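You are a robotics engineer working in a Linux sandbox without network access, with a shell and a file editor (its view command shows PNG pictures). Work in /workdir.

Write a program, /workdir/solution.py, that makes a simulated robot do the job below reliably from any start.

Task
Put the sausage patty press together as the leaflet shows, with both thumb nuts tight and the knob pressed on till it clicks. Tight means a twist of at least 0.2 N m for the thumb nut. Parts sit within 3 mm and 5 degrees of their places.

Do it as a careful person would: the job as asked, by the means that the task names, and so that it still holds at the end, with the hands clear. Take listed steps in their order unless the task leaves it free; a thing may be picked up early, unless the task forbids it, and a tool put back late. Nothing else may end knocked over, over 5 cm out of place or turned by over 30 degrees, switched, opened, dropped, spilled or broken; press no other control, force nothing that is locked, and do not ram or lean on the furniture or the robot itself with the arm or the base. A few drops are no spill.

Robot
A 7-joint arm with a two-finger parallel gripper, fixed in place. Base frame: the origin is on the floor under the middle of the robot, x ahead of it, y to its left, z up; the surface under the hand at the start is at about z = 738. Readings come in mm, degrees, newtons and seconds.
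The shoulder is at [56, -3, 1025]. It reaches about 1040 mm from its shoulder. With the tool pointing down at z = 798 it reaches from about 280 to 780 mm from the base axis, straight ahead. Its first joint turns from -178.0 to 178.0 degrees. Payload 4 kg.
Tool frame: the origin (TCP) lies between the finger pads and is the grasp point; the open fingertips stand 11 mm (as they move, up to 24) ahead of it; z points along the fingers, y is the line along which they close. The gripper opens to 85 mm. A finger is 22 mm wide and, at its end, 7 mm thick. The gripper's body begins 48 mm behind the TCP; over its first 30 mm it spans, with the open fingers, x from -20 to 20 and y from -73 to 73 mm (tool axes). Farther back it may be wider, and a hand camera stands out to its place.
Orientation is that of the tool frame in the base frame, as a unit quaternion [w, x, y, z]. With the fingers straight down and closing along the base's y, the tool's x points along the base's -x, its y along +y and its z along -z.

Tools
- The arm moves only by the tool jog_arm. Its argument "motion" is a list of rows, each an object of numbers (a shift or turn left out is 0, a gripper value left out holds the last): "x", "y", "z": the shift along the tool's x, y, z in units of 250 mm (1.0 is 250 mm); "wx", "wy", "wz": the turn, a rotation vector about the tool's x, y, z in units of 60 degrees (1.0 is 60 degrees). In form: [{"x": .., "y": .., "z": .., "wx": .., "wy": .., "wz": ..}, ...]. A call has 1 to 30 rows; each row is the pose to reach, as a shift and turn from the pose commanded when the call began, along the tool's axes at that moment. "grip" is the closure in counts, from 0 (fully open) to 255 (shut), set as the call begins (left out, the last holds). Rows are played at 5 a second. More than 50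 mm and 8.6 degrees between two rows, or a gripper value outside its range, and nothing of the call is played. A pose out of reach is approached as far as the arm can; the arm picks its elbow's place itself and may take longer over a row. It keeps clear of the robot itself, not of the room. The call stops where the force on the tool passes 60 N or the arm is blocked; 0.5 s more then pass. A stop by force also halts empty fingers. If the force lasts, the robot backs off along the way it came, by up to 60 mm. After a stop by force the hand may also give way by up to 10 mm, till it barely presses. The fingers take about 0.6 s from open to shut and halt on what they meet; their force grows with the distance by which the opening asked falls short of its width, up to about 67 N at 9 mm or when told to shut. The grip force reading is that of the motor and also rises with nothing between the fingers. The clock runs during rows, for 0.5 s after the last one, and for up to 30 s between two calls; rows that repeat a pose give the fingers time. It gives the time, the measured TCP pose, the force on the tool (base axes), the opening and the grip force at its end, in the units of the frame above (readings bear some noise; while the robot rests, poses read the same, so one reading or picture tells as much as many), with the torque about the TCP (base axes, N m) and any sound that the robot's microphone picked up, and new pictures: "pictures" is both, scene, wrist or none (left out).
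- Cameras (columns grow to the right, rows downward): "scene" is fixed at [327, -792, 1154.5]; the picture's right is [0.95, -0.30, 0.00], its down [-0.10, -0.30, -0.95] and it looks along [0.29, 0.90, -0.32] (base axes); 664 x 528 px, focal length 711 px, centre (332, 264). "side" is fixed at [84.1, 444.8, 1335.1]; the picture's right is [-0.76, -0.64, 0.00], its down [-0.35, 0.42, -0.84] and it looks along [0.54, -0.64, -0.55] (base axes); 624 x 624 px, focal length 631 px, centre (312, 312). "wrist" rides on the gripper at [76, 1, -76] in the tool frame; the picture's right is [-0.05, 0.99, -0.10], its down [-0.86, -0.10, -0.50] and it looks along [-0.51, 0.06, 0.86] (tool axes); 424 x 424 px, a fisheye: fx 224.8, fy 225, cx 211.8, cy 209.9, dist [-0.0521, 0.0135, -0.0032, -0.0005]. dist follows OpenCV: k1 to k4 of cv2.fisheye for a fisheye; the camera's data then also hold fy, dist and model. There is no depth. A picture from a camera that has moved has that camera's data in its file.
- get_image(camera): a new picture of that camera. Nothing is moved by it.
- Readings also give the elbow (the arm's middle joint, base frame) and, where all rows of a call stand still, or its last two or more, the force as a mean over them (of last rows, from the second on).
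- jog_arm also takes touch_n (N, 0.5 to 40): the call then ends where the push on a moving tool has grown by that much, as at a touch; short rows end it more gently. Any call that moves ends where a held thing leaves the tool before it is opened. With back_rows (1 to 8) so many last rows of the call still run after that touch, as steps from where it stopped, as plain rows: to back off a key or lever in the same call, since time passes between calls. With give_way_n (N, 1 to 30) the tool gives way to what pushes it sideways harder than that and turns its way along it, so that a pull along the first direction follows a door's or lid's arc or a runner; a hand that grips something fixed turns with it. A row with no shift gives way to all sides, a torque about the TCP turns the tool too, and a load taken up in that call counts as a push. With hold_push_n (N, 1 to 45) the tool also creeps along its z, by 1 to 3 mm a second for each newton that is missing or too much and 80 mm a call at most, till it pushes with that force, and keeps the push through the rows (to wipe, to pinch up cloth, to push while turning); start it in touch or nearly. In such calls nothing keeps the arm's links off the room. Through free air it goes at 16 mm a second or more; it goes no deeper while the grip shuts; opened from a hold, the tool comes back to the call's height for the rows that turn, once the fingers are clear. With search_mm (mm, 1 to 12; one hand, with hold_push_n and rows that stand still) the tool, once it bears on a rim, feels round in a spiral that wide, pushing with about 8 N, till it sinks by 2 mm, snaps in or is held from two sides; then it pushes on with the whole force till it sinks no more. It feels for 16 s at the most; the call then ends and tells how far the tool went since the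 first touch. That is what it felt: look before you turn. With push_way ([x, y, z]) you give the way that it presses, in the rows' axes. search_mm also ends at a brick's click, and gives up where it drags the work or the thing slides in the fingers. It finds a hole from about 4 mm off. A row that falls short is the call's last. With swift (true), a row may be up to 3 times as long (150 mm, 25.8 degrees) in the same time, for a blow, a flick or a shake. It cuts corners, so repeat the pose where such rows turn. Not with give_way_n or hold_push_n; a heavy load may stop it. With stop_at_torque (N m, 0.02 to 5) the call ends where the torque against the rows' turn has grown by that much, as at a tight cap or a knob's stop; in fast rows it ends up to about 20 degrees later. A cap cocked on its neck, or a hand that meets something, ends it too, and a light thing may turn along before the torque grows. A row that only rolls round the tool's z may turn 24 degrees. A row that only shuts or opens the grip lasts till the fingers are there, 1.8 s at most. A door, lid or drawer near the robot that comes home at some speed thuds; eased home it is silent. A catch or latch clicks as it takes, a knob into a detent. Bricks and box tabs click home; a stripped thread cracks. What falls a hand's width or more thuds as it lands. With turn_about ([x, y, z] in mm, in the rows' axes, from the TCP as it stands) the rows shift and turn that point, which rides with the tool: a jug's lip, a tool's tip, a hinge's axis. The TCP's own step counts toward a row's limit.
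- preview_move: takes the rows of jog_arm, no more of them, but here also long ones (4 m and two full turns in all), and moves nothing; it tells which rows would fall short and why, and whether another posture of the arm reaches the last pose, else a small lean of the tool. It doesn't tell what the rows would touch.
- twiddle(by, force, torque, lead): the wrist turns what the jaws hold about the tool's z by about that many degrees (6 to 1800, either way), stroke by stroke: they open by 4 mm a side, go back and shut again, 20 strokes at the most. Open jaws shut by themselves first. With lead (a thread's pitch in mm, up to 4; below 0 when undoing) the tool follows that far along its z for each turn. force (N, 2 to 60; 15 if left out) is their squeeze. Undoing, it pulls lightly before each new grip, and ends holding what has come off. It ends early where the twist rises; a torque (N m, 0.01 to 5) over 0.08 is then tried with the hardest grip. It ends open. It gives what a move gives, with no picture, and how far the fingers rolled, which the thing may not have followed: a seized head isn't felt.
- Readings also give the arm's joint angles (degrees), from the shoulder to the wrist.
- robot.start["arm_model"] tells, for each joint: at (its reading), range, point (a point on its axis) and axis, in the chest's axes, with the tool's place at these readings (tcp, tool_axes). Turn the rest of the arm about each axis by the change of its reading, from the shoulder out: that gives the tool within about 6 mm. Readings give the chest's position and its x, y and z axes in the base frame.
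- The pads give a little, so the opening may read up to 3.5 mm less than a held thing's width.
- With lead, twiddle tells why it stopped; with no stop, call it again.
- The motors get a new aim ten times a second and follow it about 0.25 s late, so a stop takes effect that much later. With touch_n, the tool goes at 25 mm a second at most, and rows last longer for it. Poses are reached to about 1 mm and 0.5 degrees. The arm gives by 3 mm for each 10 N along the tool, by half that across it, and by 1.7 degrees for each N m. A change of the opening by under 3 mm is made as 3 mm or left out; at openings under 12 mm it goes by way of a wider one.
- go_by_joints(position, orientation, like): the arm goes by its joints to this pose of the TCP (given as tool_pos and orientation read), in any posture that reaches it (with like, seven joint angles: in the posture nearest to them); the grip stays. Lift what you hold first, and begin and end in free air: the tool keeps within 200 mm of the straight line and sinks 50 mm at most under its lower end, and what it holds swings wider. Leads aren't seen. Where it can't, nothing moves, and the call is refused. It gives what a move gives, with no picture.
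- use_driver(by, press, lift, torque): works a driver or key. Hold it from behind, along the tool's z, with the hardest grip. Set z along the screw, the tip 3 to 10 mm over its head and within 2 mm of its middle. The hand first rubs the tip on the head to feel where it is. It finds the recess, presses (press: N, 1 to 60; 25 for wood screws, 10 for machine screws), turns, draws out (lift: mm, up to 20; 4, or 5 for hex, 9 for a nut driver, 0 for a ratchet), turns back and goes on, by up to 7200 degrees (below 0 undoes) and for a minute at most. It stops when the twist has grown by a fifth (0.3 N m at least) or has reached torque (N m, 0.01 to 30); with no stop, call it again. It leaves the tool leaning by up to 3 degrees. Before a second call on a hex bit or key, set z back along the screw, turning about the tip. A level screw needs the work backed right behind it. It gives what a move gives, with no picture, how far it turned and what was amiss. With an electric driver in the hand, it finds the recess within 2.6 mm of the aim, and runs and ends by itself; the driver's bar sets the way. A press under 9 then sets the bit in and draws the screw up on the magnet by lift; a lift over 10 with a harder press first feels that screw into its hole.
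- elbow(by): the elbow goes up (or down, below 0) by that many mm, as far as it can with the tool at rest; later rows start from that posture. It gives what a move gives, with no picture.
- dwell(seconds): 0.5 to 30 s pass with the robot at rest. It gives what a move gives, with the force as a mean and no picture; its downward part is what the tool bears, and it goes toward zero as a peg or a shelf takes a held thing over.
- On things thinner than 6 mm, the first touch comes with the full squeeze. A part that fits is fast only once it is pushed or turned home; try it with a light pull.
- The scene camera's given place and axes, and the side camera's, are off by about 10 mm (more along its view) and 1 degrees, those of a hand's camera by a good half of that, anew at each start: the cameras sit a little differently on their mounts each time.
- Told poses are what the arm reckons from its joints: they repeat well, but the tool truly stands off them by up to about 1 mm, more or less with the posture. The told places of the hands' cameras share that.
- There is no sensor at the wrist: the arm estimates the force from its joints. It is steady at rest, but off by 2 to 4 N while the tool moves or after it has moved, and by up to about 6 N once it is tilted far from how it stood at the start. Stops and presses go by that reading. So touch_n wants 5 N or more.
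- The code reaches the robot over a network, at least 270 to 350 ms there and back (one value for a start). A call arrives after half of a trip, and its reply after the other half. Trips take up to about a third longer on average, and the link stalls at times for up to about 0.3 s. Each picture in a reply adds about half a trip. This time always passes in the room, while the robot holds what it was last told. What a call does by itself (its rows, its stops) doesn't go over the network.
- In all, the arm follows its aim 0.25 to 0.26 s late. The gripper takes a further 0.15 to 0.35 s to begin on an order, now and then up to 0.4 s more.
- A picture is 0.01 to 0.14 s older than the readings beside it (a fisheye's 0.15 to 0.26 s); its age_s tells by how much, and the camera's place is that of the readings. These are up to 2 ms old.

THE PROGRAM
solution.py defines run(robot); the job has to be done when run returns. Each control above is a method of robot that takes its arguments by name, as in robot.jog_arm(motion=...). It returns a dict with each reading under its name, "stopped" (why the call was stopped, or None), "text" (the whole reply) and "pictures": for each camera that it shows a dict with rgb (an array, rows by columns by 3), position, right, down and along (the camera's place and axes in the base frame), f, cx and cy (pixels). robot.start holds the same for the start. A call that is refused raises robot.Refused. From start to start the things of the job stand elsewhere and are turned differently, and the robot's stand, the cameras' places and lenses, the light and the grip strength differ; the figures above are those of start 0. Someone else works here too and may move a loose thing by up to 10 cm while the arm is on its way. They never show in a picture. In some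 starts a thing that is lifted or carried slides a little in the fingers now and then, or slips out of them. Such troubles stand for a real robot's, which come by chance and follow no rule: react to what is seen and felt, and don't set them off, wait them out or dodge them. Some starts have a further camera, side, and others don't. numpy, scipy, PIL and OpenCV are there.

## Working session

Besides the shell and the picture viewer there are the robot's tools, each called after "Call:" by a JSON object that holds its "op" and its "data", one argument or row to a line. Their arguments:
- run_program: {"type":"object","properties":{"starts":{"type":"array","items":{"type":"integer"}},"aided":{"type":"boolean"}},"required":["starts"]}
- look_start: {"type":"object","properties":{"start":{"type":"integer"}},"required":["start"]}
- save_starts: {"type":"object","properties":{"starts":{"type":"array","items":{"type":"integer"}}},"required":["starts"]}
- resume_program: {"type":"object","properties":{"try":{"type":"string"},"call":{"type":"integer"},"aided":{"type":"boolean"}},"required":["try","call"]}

Start 0 reads:
clock: 0.0
tool_pos: [319.0, -311.3, 1050.0]
orientation: [0.0, 0.0, 1.0, 0.0]
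ft_force: [0.0, 0.0, 0.0]
wrist_torque: [0.0, 0.0, 0.0]
finger_gap: 85.1
grasp_force: 0.1
joint angles: [-49.4, 13.6, 1.2, 90.1, -0.3, 76.3, -129.3]
elbow: [119.9, -78.8, 1433.9]
chest position: [-0.1, 0.0, 1024.7]
chest axes: [[1.0, -0.0004, 0.0], [0.0004, 1.0, 0.0], [0.0, 0.0, 1.0]]
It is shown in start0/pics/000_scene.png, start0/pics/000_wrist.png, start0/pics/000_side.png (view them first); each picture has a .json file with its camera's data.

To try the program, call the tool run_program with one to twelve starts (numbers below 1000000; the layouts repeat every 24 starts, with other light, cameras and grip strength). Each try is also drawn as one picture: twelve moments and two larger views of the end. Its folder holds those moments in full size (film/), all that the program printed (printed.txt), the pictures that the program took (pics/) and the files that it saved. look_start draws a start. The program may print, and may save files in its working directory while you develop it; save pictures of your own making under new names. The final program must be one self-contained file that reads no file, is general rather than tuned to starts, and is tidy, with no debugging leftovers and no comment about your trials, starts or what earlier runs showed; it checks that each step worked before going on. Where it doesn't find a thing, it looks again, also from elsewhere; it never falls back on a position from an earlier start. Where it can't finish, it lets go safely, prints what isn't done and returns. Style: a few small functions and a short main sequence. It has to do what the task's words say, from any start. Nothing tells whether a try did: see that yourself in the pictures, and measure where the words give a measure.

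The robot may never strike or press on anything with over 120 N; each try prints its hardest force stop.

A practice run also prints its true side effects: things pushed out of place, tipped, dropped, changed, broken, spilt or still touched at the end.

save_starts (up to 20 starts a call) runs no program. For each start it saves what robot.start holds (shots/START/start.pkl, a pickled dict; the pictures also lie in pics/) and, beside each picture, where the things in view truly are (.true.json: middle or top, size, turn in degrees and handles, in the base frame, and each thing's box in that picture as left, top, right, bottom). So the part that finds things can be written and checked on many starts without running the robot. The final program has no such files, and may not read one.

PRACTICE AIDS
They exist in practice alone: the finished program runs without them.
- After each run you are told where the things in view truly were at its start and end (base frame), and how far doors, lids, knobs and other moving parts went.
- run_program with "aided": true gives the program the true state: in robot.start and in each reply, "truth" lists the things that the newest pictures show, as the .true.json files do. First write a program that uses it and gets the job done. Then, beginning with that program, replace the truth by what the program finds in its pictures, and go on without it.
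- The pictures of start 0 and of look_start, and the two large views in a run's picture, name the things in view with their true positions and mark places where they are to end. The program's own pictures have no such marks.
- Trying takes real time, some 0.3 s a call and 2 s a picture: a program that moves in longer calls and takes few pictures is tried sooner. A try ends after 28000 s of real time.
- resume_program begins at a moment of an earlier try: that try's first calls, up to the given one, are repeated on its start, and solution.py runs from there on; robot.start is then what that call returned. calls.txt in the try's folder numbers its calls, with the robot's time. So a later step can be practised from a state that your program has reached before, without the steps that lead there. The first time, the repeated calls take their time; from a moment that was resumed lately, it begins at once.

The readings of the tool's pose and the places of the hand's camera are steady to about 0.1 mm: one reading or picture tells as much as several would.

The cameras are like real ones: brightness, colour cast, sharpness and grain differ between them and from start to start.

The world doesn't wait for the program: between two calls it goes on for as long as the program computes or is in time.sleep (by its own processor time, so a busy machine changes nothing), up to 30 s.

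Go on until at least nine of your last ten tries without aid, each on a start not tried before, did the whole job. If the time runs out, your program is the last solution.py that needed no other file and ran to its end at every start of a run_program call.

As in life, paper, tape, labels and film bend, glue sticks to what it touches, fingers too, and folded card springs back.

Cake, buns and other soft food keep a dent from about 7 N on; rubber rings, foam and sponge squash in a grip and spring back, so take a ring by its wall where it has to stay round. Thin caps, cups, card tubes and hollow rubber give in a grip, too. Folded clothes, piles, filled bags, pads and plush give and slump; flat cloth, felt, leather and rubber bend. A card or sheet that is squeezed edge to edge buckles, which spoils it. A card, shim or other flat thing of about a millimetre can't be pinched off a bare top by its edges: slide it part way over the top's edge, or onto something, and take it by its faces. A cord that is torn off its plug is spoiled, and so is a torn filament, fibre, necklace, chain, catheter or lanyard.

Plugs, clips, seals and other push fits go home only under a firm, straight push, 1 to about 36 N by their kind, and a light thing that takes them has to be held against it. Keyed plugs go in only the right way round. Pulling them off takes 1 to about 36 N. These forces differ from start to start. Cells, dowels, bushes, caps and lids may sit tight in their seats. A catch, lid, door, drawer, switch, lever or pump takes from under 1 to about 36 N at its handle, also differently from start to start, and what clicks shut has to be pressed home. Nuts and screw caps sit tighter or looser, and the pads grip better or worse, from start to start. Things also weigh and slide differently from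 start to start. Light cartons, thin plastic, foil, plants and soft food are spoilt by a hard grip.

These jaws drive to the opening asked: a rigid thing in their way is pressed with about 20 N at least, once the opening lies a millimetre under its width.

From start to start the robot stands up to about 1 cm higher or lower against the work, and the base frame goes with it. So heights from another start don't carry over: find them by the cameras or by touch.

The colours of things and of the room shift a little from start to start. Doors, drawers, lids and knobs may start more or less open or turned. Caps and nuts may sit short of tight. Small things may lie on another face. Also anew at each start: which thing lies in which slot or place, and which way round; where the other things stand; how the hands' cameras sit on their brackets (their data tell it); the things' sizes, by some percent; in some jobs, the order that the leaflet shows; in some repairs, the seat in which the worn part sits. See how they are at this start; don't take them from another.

```bash
cd /workdir; ls -laR . | head -50; cat start0/pics/*.json; nproc; free -g; python3 -V
```

```text
.:
total 16
drwxr-xr-x  4 agent agent 4096 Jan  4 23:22 .
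drwxr-xr-x 22 root  root  4096 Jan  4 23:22 ..
drwxr-xr-x  2 agent agent 4096 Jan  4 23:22 pics
drwxr-xr-x  3 agent agent 4096 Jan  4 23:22 start0

./pics:
total 8
drwxr-xr-x 2 agent agent 4096 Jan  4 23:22 .
drwxr-xr-x 4 agent agent 4096 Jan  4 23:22 ..

./start0:
total 12
drwxr-xr-x 3 agent agent 4096 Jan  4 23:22 .
drwxr-xr-x 4 agent agent 4096 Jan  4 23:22 ..
drwxr-xr-x 2 agent agent 4096 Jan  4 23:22 pics

./start0/pics:
total 1284
drwxr-xr-x 2 agent agent   4096 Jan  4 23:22 .
drwxr-xr-x 3 agent agent   4096 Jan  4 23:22 ..
-rw-r--r-- 1 agent agent    197 Jan  1  1970 000_scene.json
-rw-r--r-- 1 agent agent 470535 Jan  1  1970 000_scene.png
-rw-r--r-- 1 agent agent    192 Jan  1  1970 000_side.json
-rw-r--r-- 1 agent agent 571935 Jan  1  1970 000_side.png
-rw-r--r-- 1 agent agent    274 Jan  1  1970 000_wrist.json
-rw-r--r-- 1 agent agent 248174 Jan  1  1970 000_wrist.png
{"position": [327.0, -792.0, 1154.5], "right": [0.9531, -0.3026, 0.0], "down": [-0.0966, -0.3043, -0.9477], "along": [0.2867, 0.9032, -0.3193], "f": 711.3, "cx": 332.0, "cy": 264.0, "age_s": 0.079}{"position": [84.1, 444.8, 1335.1], "right": [-0.7647, -0.6444, 0.0], "down": [-0.354, 0.42, -0.8356], "along": [0.5385, -0.639, -0.5493], "f": 631.0, "cx": 312.0, "cy": 312.0, "age_s": 0.091}{"position": [242.3, -309.9, 1125.9], "right": [0.0551, 0.9937, 0.097], "down": [0.8586, -0.0967, 0.5034], "along": [0.5096, 0.0555, -0.8586], "f": 224.8, "cx": 211.8, "cy": 209.9, "fy": 225.0, "dist": [-0.0521, 0.0135, -0.0032, -0.0005], "model": "fisheye", "age_s": 0.182}2
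               total        used        free      shared  buff/cache   available
Mem:               3           0           3           0           0           3
Swap:              0           0           0
Python 3.13.15
```

View /workdir/start0/pics/000_scene.png

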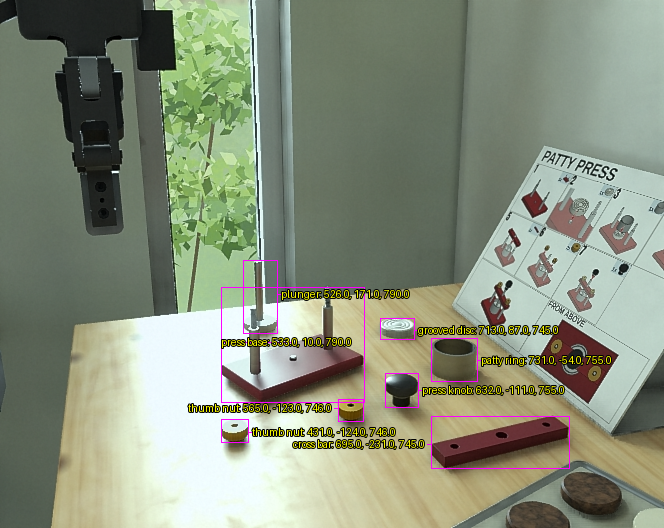

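View /workdir/start0/pics/000_wrist.png

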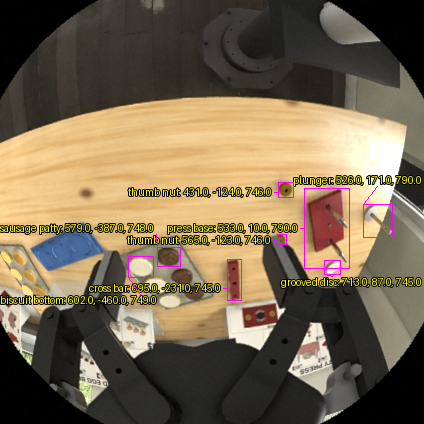

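View /workdir/start0/pics/000_side.png

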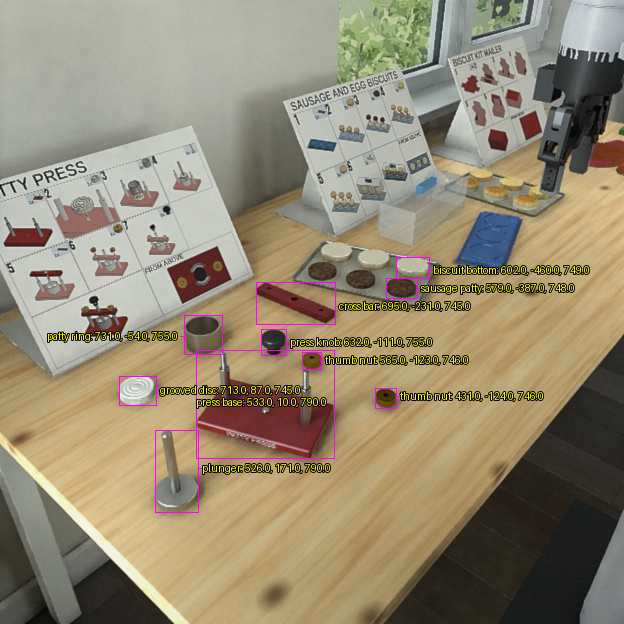

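Call:
{"op": "save_starts", "data": {
  "starts": [0,1,2,3,4,5,6,7,8,9,10,11,12,13,14,15,16,17,18,19]
}}

```text
shots/0: start.pkl, pics/000_scene.true.json, pics/000_wrist.true.json, pics/000_side.true.json
shots/1: start.pkl, pics/000_scene.true.json, pics/000_wrist.true.json, pics/000_side.true.json
shots/2: start.pkl, pics/000_scene.true.json, pics/000_wrist.true.json, pics/000_side.true.json
shots/3: start.pkl, pics/000_scene.true.json, pics/000_wrist.true.json, pics/000_side.true.json
shots/4: start.pkl, pics/000_scene.true.json, pics/000_wrist.true.json, pics/000_side.true.json
shots/5: start.pkl, pics/000_scene.true.json, pics/000_wrist.true.json, pics/000_side.true.json
shots/6: start.pkl, pics/000_scene.true.json, pics/000_wrist.true.json, pics/000_side.true.json
shots/7: start.pkl, pics/000_scene.true.json, pics/000_wrist.true.json, pics/000_side.true.json
shots/8: start.pkl, pics/000_scene.true.json, pics/000_wrist.true.json, pics/000_side.true.json
shots/9: start.pkl, pics/000_scene.true.json, pics/000_wrist.true.json, pics/000_side.true.json
shots/10: start.pkl, pics/000_scene.true.json, pics/000_wrist.true.json, pics/000_side.true.json
shots/11: start.pkl, pics/000_scene.true.json, pics/000_wrist.true.json, pics/000_side.true.json
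shots/12: start.pkl, pics/000_scene.true.json, pics/000_wrist.true.json, pics/000_side.true.json
shots/13: start.pkl, pics/000_scene.true.json, pics/000_wrist.true.json, pics/000_side.true.json
shots/14: start.pkl, pics/000_scene.true.json, pics/000_wrist.true.json, pics/000_side.true.json
shots/15: start.pkl, pics/000_scene.true.json, pics/000_wrist.true.json, pics/000_side.true.json
shots/16: start.pkl, pics/000_scene.true.json, pics/000_wrist.true.json, pics/000_side.true.json
shots/17: start.pkl, pics/000_scene.true.json, pics/000_wrist.true.json, pics/000_side.true.json
shots/18: start.pkl, pics/000_scene.true.json, pics/000_wrist.true.json, pics/000_side.true.json
shots/19: start.pkl, pics/000_scene.true.json, pics/000_wrist.true.json, pics/000_side.true.json
```

Call:
{"op": "look_start", "data": {
  "start": 1
}}

```text
clock: 0.0
tool_pos: [331.6, 296.0, 1056.8]
orientation: [0.0, 0.0, 1.0, 0.0]
ft_force: [0.0, 0.0, 0.0]
wrist_torque: [0.0, 0.0, 0.0]
finger_gap: 85.2
grasp_force: 0.1
joint angles: [44.0, 13.2, -4.3, 89.4, 1.0, 77.4, 131.7]
elbow: [133.0, 62.2, 1435.1]
chest position: [-0.2, -0.0, 1024.9]
chest axes: [[1.0, 0.0, 0.0], [0.0, 1.0, 0.0], [0.0, 0.0, 1.0]]
pictures: runs/002_start1/pics/000_scene.png, runs/002_start1/pics/000_wrist.png, runs/002_start1/pics/000_side.png
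```

Call:
{"op": "save_starts", "data": {
  "starts": [20,21,22,23,24,25,26,27,48,49,100,101,102,103]
}}

```text
shots/20: start.pkl, pics/000_scene.true.json, pics/000_wrist.true.json, pics/000_side.true.json
shots/21: start.pkl, pics/000_scene.true.json, pics/000_wrist.true.json, pics/000_side.true.json
shots/22: start.pkl, pics/000_scene.true.json, pics/000_wrist.true.json, pics/000_side.true.json
shots/23: start.pkl, pics/000_scene.true.json, pics/000_wrist.true.json, pics/000_side.true.json
shots/24: start.pkl, pics/000_scene.true.json, pics/000_wrist.true.json, pics/000_side.true.json
shots/25: start.pkl, pics/000_scene.true.json, pics/000_wrist.true.json, pics/000_side.true.json
shots/26: start.pkl, pics/000_scene.true.json, pics/000_wrist.true.json, pics/000_side.true.json
shots/27: start.pkl, pics/000_scene.true.json, pics/000_wrist.true.json, pics/000_side.true.json
shots/48: start.pkl, pics/000_scene.true.json, pics/000_wrist.true.json, pics/000_side.true.json
shots/49: start.pkl, pics/000_scene.true.json, pics/000_wrist.true.json, pics/000_side.true.json
shots/100: start.pkl, pics/000_scene.true.json, pics/000_wrist.true.json, pics/000_side.true.json
shots/101: start.pkl, pics/000_scene.true.json, pics/000_wrist.true.json, pics/000_side.true.json
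shots/102: start.pkl, pics/000_scene.true.json, pics/000_wrist.true.json, pics/000_side.true.json
shots/103: start.pkl, pics/000_scene.true.json, pics/000_wrist.true.json, pics/000_side.true.json
```

```bash
cd /workdir; cat shots/0/pics/000_side.true.json; echo; ls shots/0/pics; python3 -c "
import pickle
d=pickle.load(open('shots/0/start.pkl','rb'))
for k,v in d.items():
    if k!='pictures': print(k,':',v)
for k,v in d['pictures'].items(): print(k,{a:b for a,b in v.items() if a!='rgb'})
"; pip list 2>/dev/null
```

```text
{"time_s": 0.0, "things": [{"name": "press base", "centre": [533.0, 10.0, 790.0], "size": [162.0, 96.0, 103.0], "yaw": -160.0, "tilt": 0, "foot_top_z": [738.0, 841.0], "box": [196, 350, 334, 458]}, {"name": "grooved disc", "centre": [713.0, 87.0, 745.0], "size": [50.0, 50.0, 12.0], "yaw": 108.0, "tilt": 0, "foot_top_z": [738.0, 751.0], "box": [119, 376, 156, 405]}, {"name": "patty ring", "centre": [731.0, -54.0, 755.0], "size": [57.0, 57.0, 34.0], "yaw": -10.0, "tilt": 0, "foot_top_z": [738.0, 773.0], "box": [184, 315, 222, 354]}, {"name": "plunger", "centre": [526.0, 171.0, 790.0], "size": [50.0, 50.0, 103.0], "yaw": 13.0, "tilt": 0, "foot_top_z": [738.0, 841.0], "box": [155, 430, 198, 512]}, {"name": "cross bar", "centre": [695.0, -231.0, 745.0], "size": [153.0, 27.0, 13.0], "yaw": 3.0, "tilt": 0, "foot_top_z": [738.0, 752.0], "box": [256, 282, 335, 324]}, {"name": "thumb nut", "centre": [431.0, -124.0, 746.0], "size": [29.0, 29.0, 15.0], "yaw": -105.0, "tilt": 0, "foot_top_z": [738.0, 754.0], "box": [375, 388, 396, 408]}, {"name": "thumb nut", "centre": [565.0, -123.0, 746.0], "size": [29.0, 29.0, 15.0], "yaw": -166.0, "tilt": 0, "foot_top_z": [738.0, 754.0], "box": [302, 352, 321, 369]}, {"name": "press knob", "centre": [632.0, -111.0, 755.0],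 "size": [38.0, 38.0, 33.0], "yaw": -117.0, "tilt": 0, "foot_top_z": [738.0, 772.0], "box": [261, 329, 286, 355]}, {"name": "sausage patty", "centre": [579.0, -387.0, 748.0], "size": [53.0, 53.0, 12.0], "yaw": -137.0, "tilt": 0, "foot_top_z": [742.0, 754.0], "box": [386, 278, 417, 298]}, {"name": "biscuit bottom", "centre": [602.0, -460.0, 749.0], "size": [59.0, 59.0, 14.0], "yaw": -162.0, "tilt": 0, "foot_top_z": [742.0, 756.0], "box": [396, 257, 429, 278]}]}
000_scene.json
000_scene.png
000_scene.true.json
000_side.json
000_side.png
000_side.true.json
000_wrist.json
000_wrist.png
000_wrist.true.json
stopped : None
text : clock: 0.0
tool_pos: [319.0, -311.3, 1050.0]
orientation: [0.0, 0.0, 1.0, 0.0]
ft_force: [0.0, 0.0, 0.0]
wrist_torque: [0.0, 0.0, 0.0]
finger_gap: 85.1
grasp_force: 0.1
joint angles: [-49.4, 13.6, 1.2, 90.1, -0.3, 76.3, -129.3]
elbow: [119.9, -78.8, 1433.9]
chest position: [-0.1, 0.0, 1024.7]
chest axes: [[1.0, -0.0004, 0.0], [0.0004, 1.0, 0.0], [0.0, 0.0, 1.0]]
clock : 0.0
tool_pos : [319.0, -311.3, 1050.0]
orientation : [0.0, 0.0, 1.0, 0.0]
ft_force : [0.0, 0.0, 0.0]
wrist_torque : [0.0, 0.0, 0.0]
finger_gap : 85.1
grasp_force : 0.1
joint angles : [-49.4, 13.6, 1.2, 90.1, -0.3, 76.3, -129.3]
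elbow : [119.9, -78.8, 1433.9]
chest position : [-0.1, 0.0, 1024.7]
chest axes : [[1.0, -0.0004, 0.0], [0.0004, 1.0, 0.0], [0.0, 0.0, 1.0]]
arm_model : {'at': [-49.45, 13.6, 1.24, 90.09, -0.32, 76.26, -129.28], 'range': [[-175.0, 175.0], [-126.0, 126.0], [-175.0, 175.0], [2.0, 145.0], [-175.0, 175.0], [-117.0, 117.0], [-175.0, 175.0]], 'point': [[60.0, 0.0, -128.4], [55.9, -3.5, 0.0], [83.2, -45.2, 204.5], [120.3, -78.8, 408.9], [253.5, -231.5, 359.6], [318.8, -311.0, 334.5], [319.0, -311.0, 167.0]], 'axis': [[0.0, 0.0, 1.0], [0.7598, 0.6502, 0.0], [-0.1529, 0.1787, -0.972], [0.7733, 0.6341, -0.0051], [-0.6151, 0.7521, 0.2367], [0.7741, 0.633, 0.0004], [-0.0009, 0.0004, 1.0]], 'slides': [False, False, False, False, False, False, False], 'tcp': [319.2, -311.1, 25.0], 'tool_axes': [[-1.0, 0.0, -0.0009], [0.0, 1.0, -0.0004], [0.0009, -0.0004, -1.0]]}
scene {'position': array([ 327. , -792. , 1154.5]), 'right': array([ 0.9531, -0.3026,  0.    ]), 'down': array([-0.0966, -0.3043, -0.9477]), 'along': array([ 0.2867,  0.9032, -0.3193]), 'f': 711.3, 'cx': 332.0, 'cy': 264.0, 'age_s': 0.079}
wrist {'position': array([ 242.3, -309.9, 1125.9]), 'right': array([0.0551, 0.9937, 0.097 ]), 'down': array([ 0.8586, -0.0967,  0.5034]), 'along': array([ 0.5096,  0.0555, -0.8586]), 'f': 224.8, 'cx': 211.8, 'cy': 209.9, 'fy': 225.0, 'dist': array([-0.0521,  0.0135, -0.0032, -0.0005]), 'model': 'fisheye', 'age_s': 0.182}
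side {'position': array([  84.1,  444.8, 1335.1]), 'right': array([-0.7647, -0.6444,  0.    ]), 'down': array([-0.354 ,  0.42  , -0.8356]), 'along': array([ 0.5385, -0.639 , -0.5493]), 'f': 631.0, 'cx': 312.0, 'cy': 312.0, 'age_s': 0.091}
```

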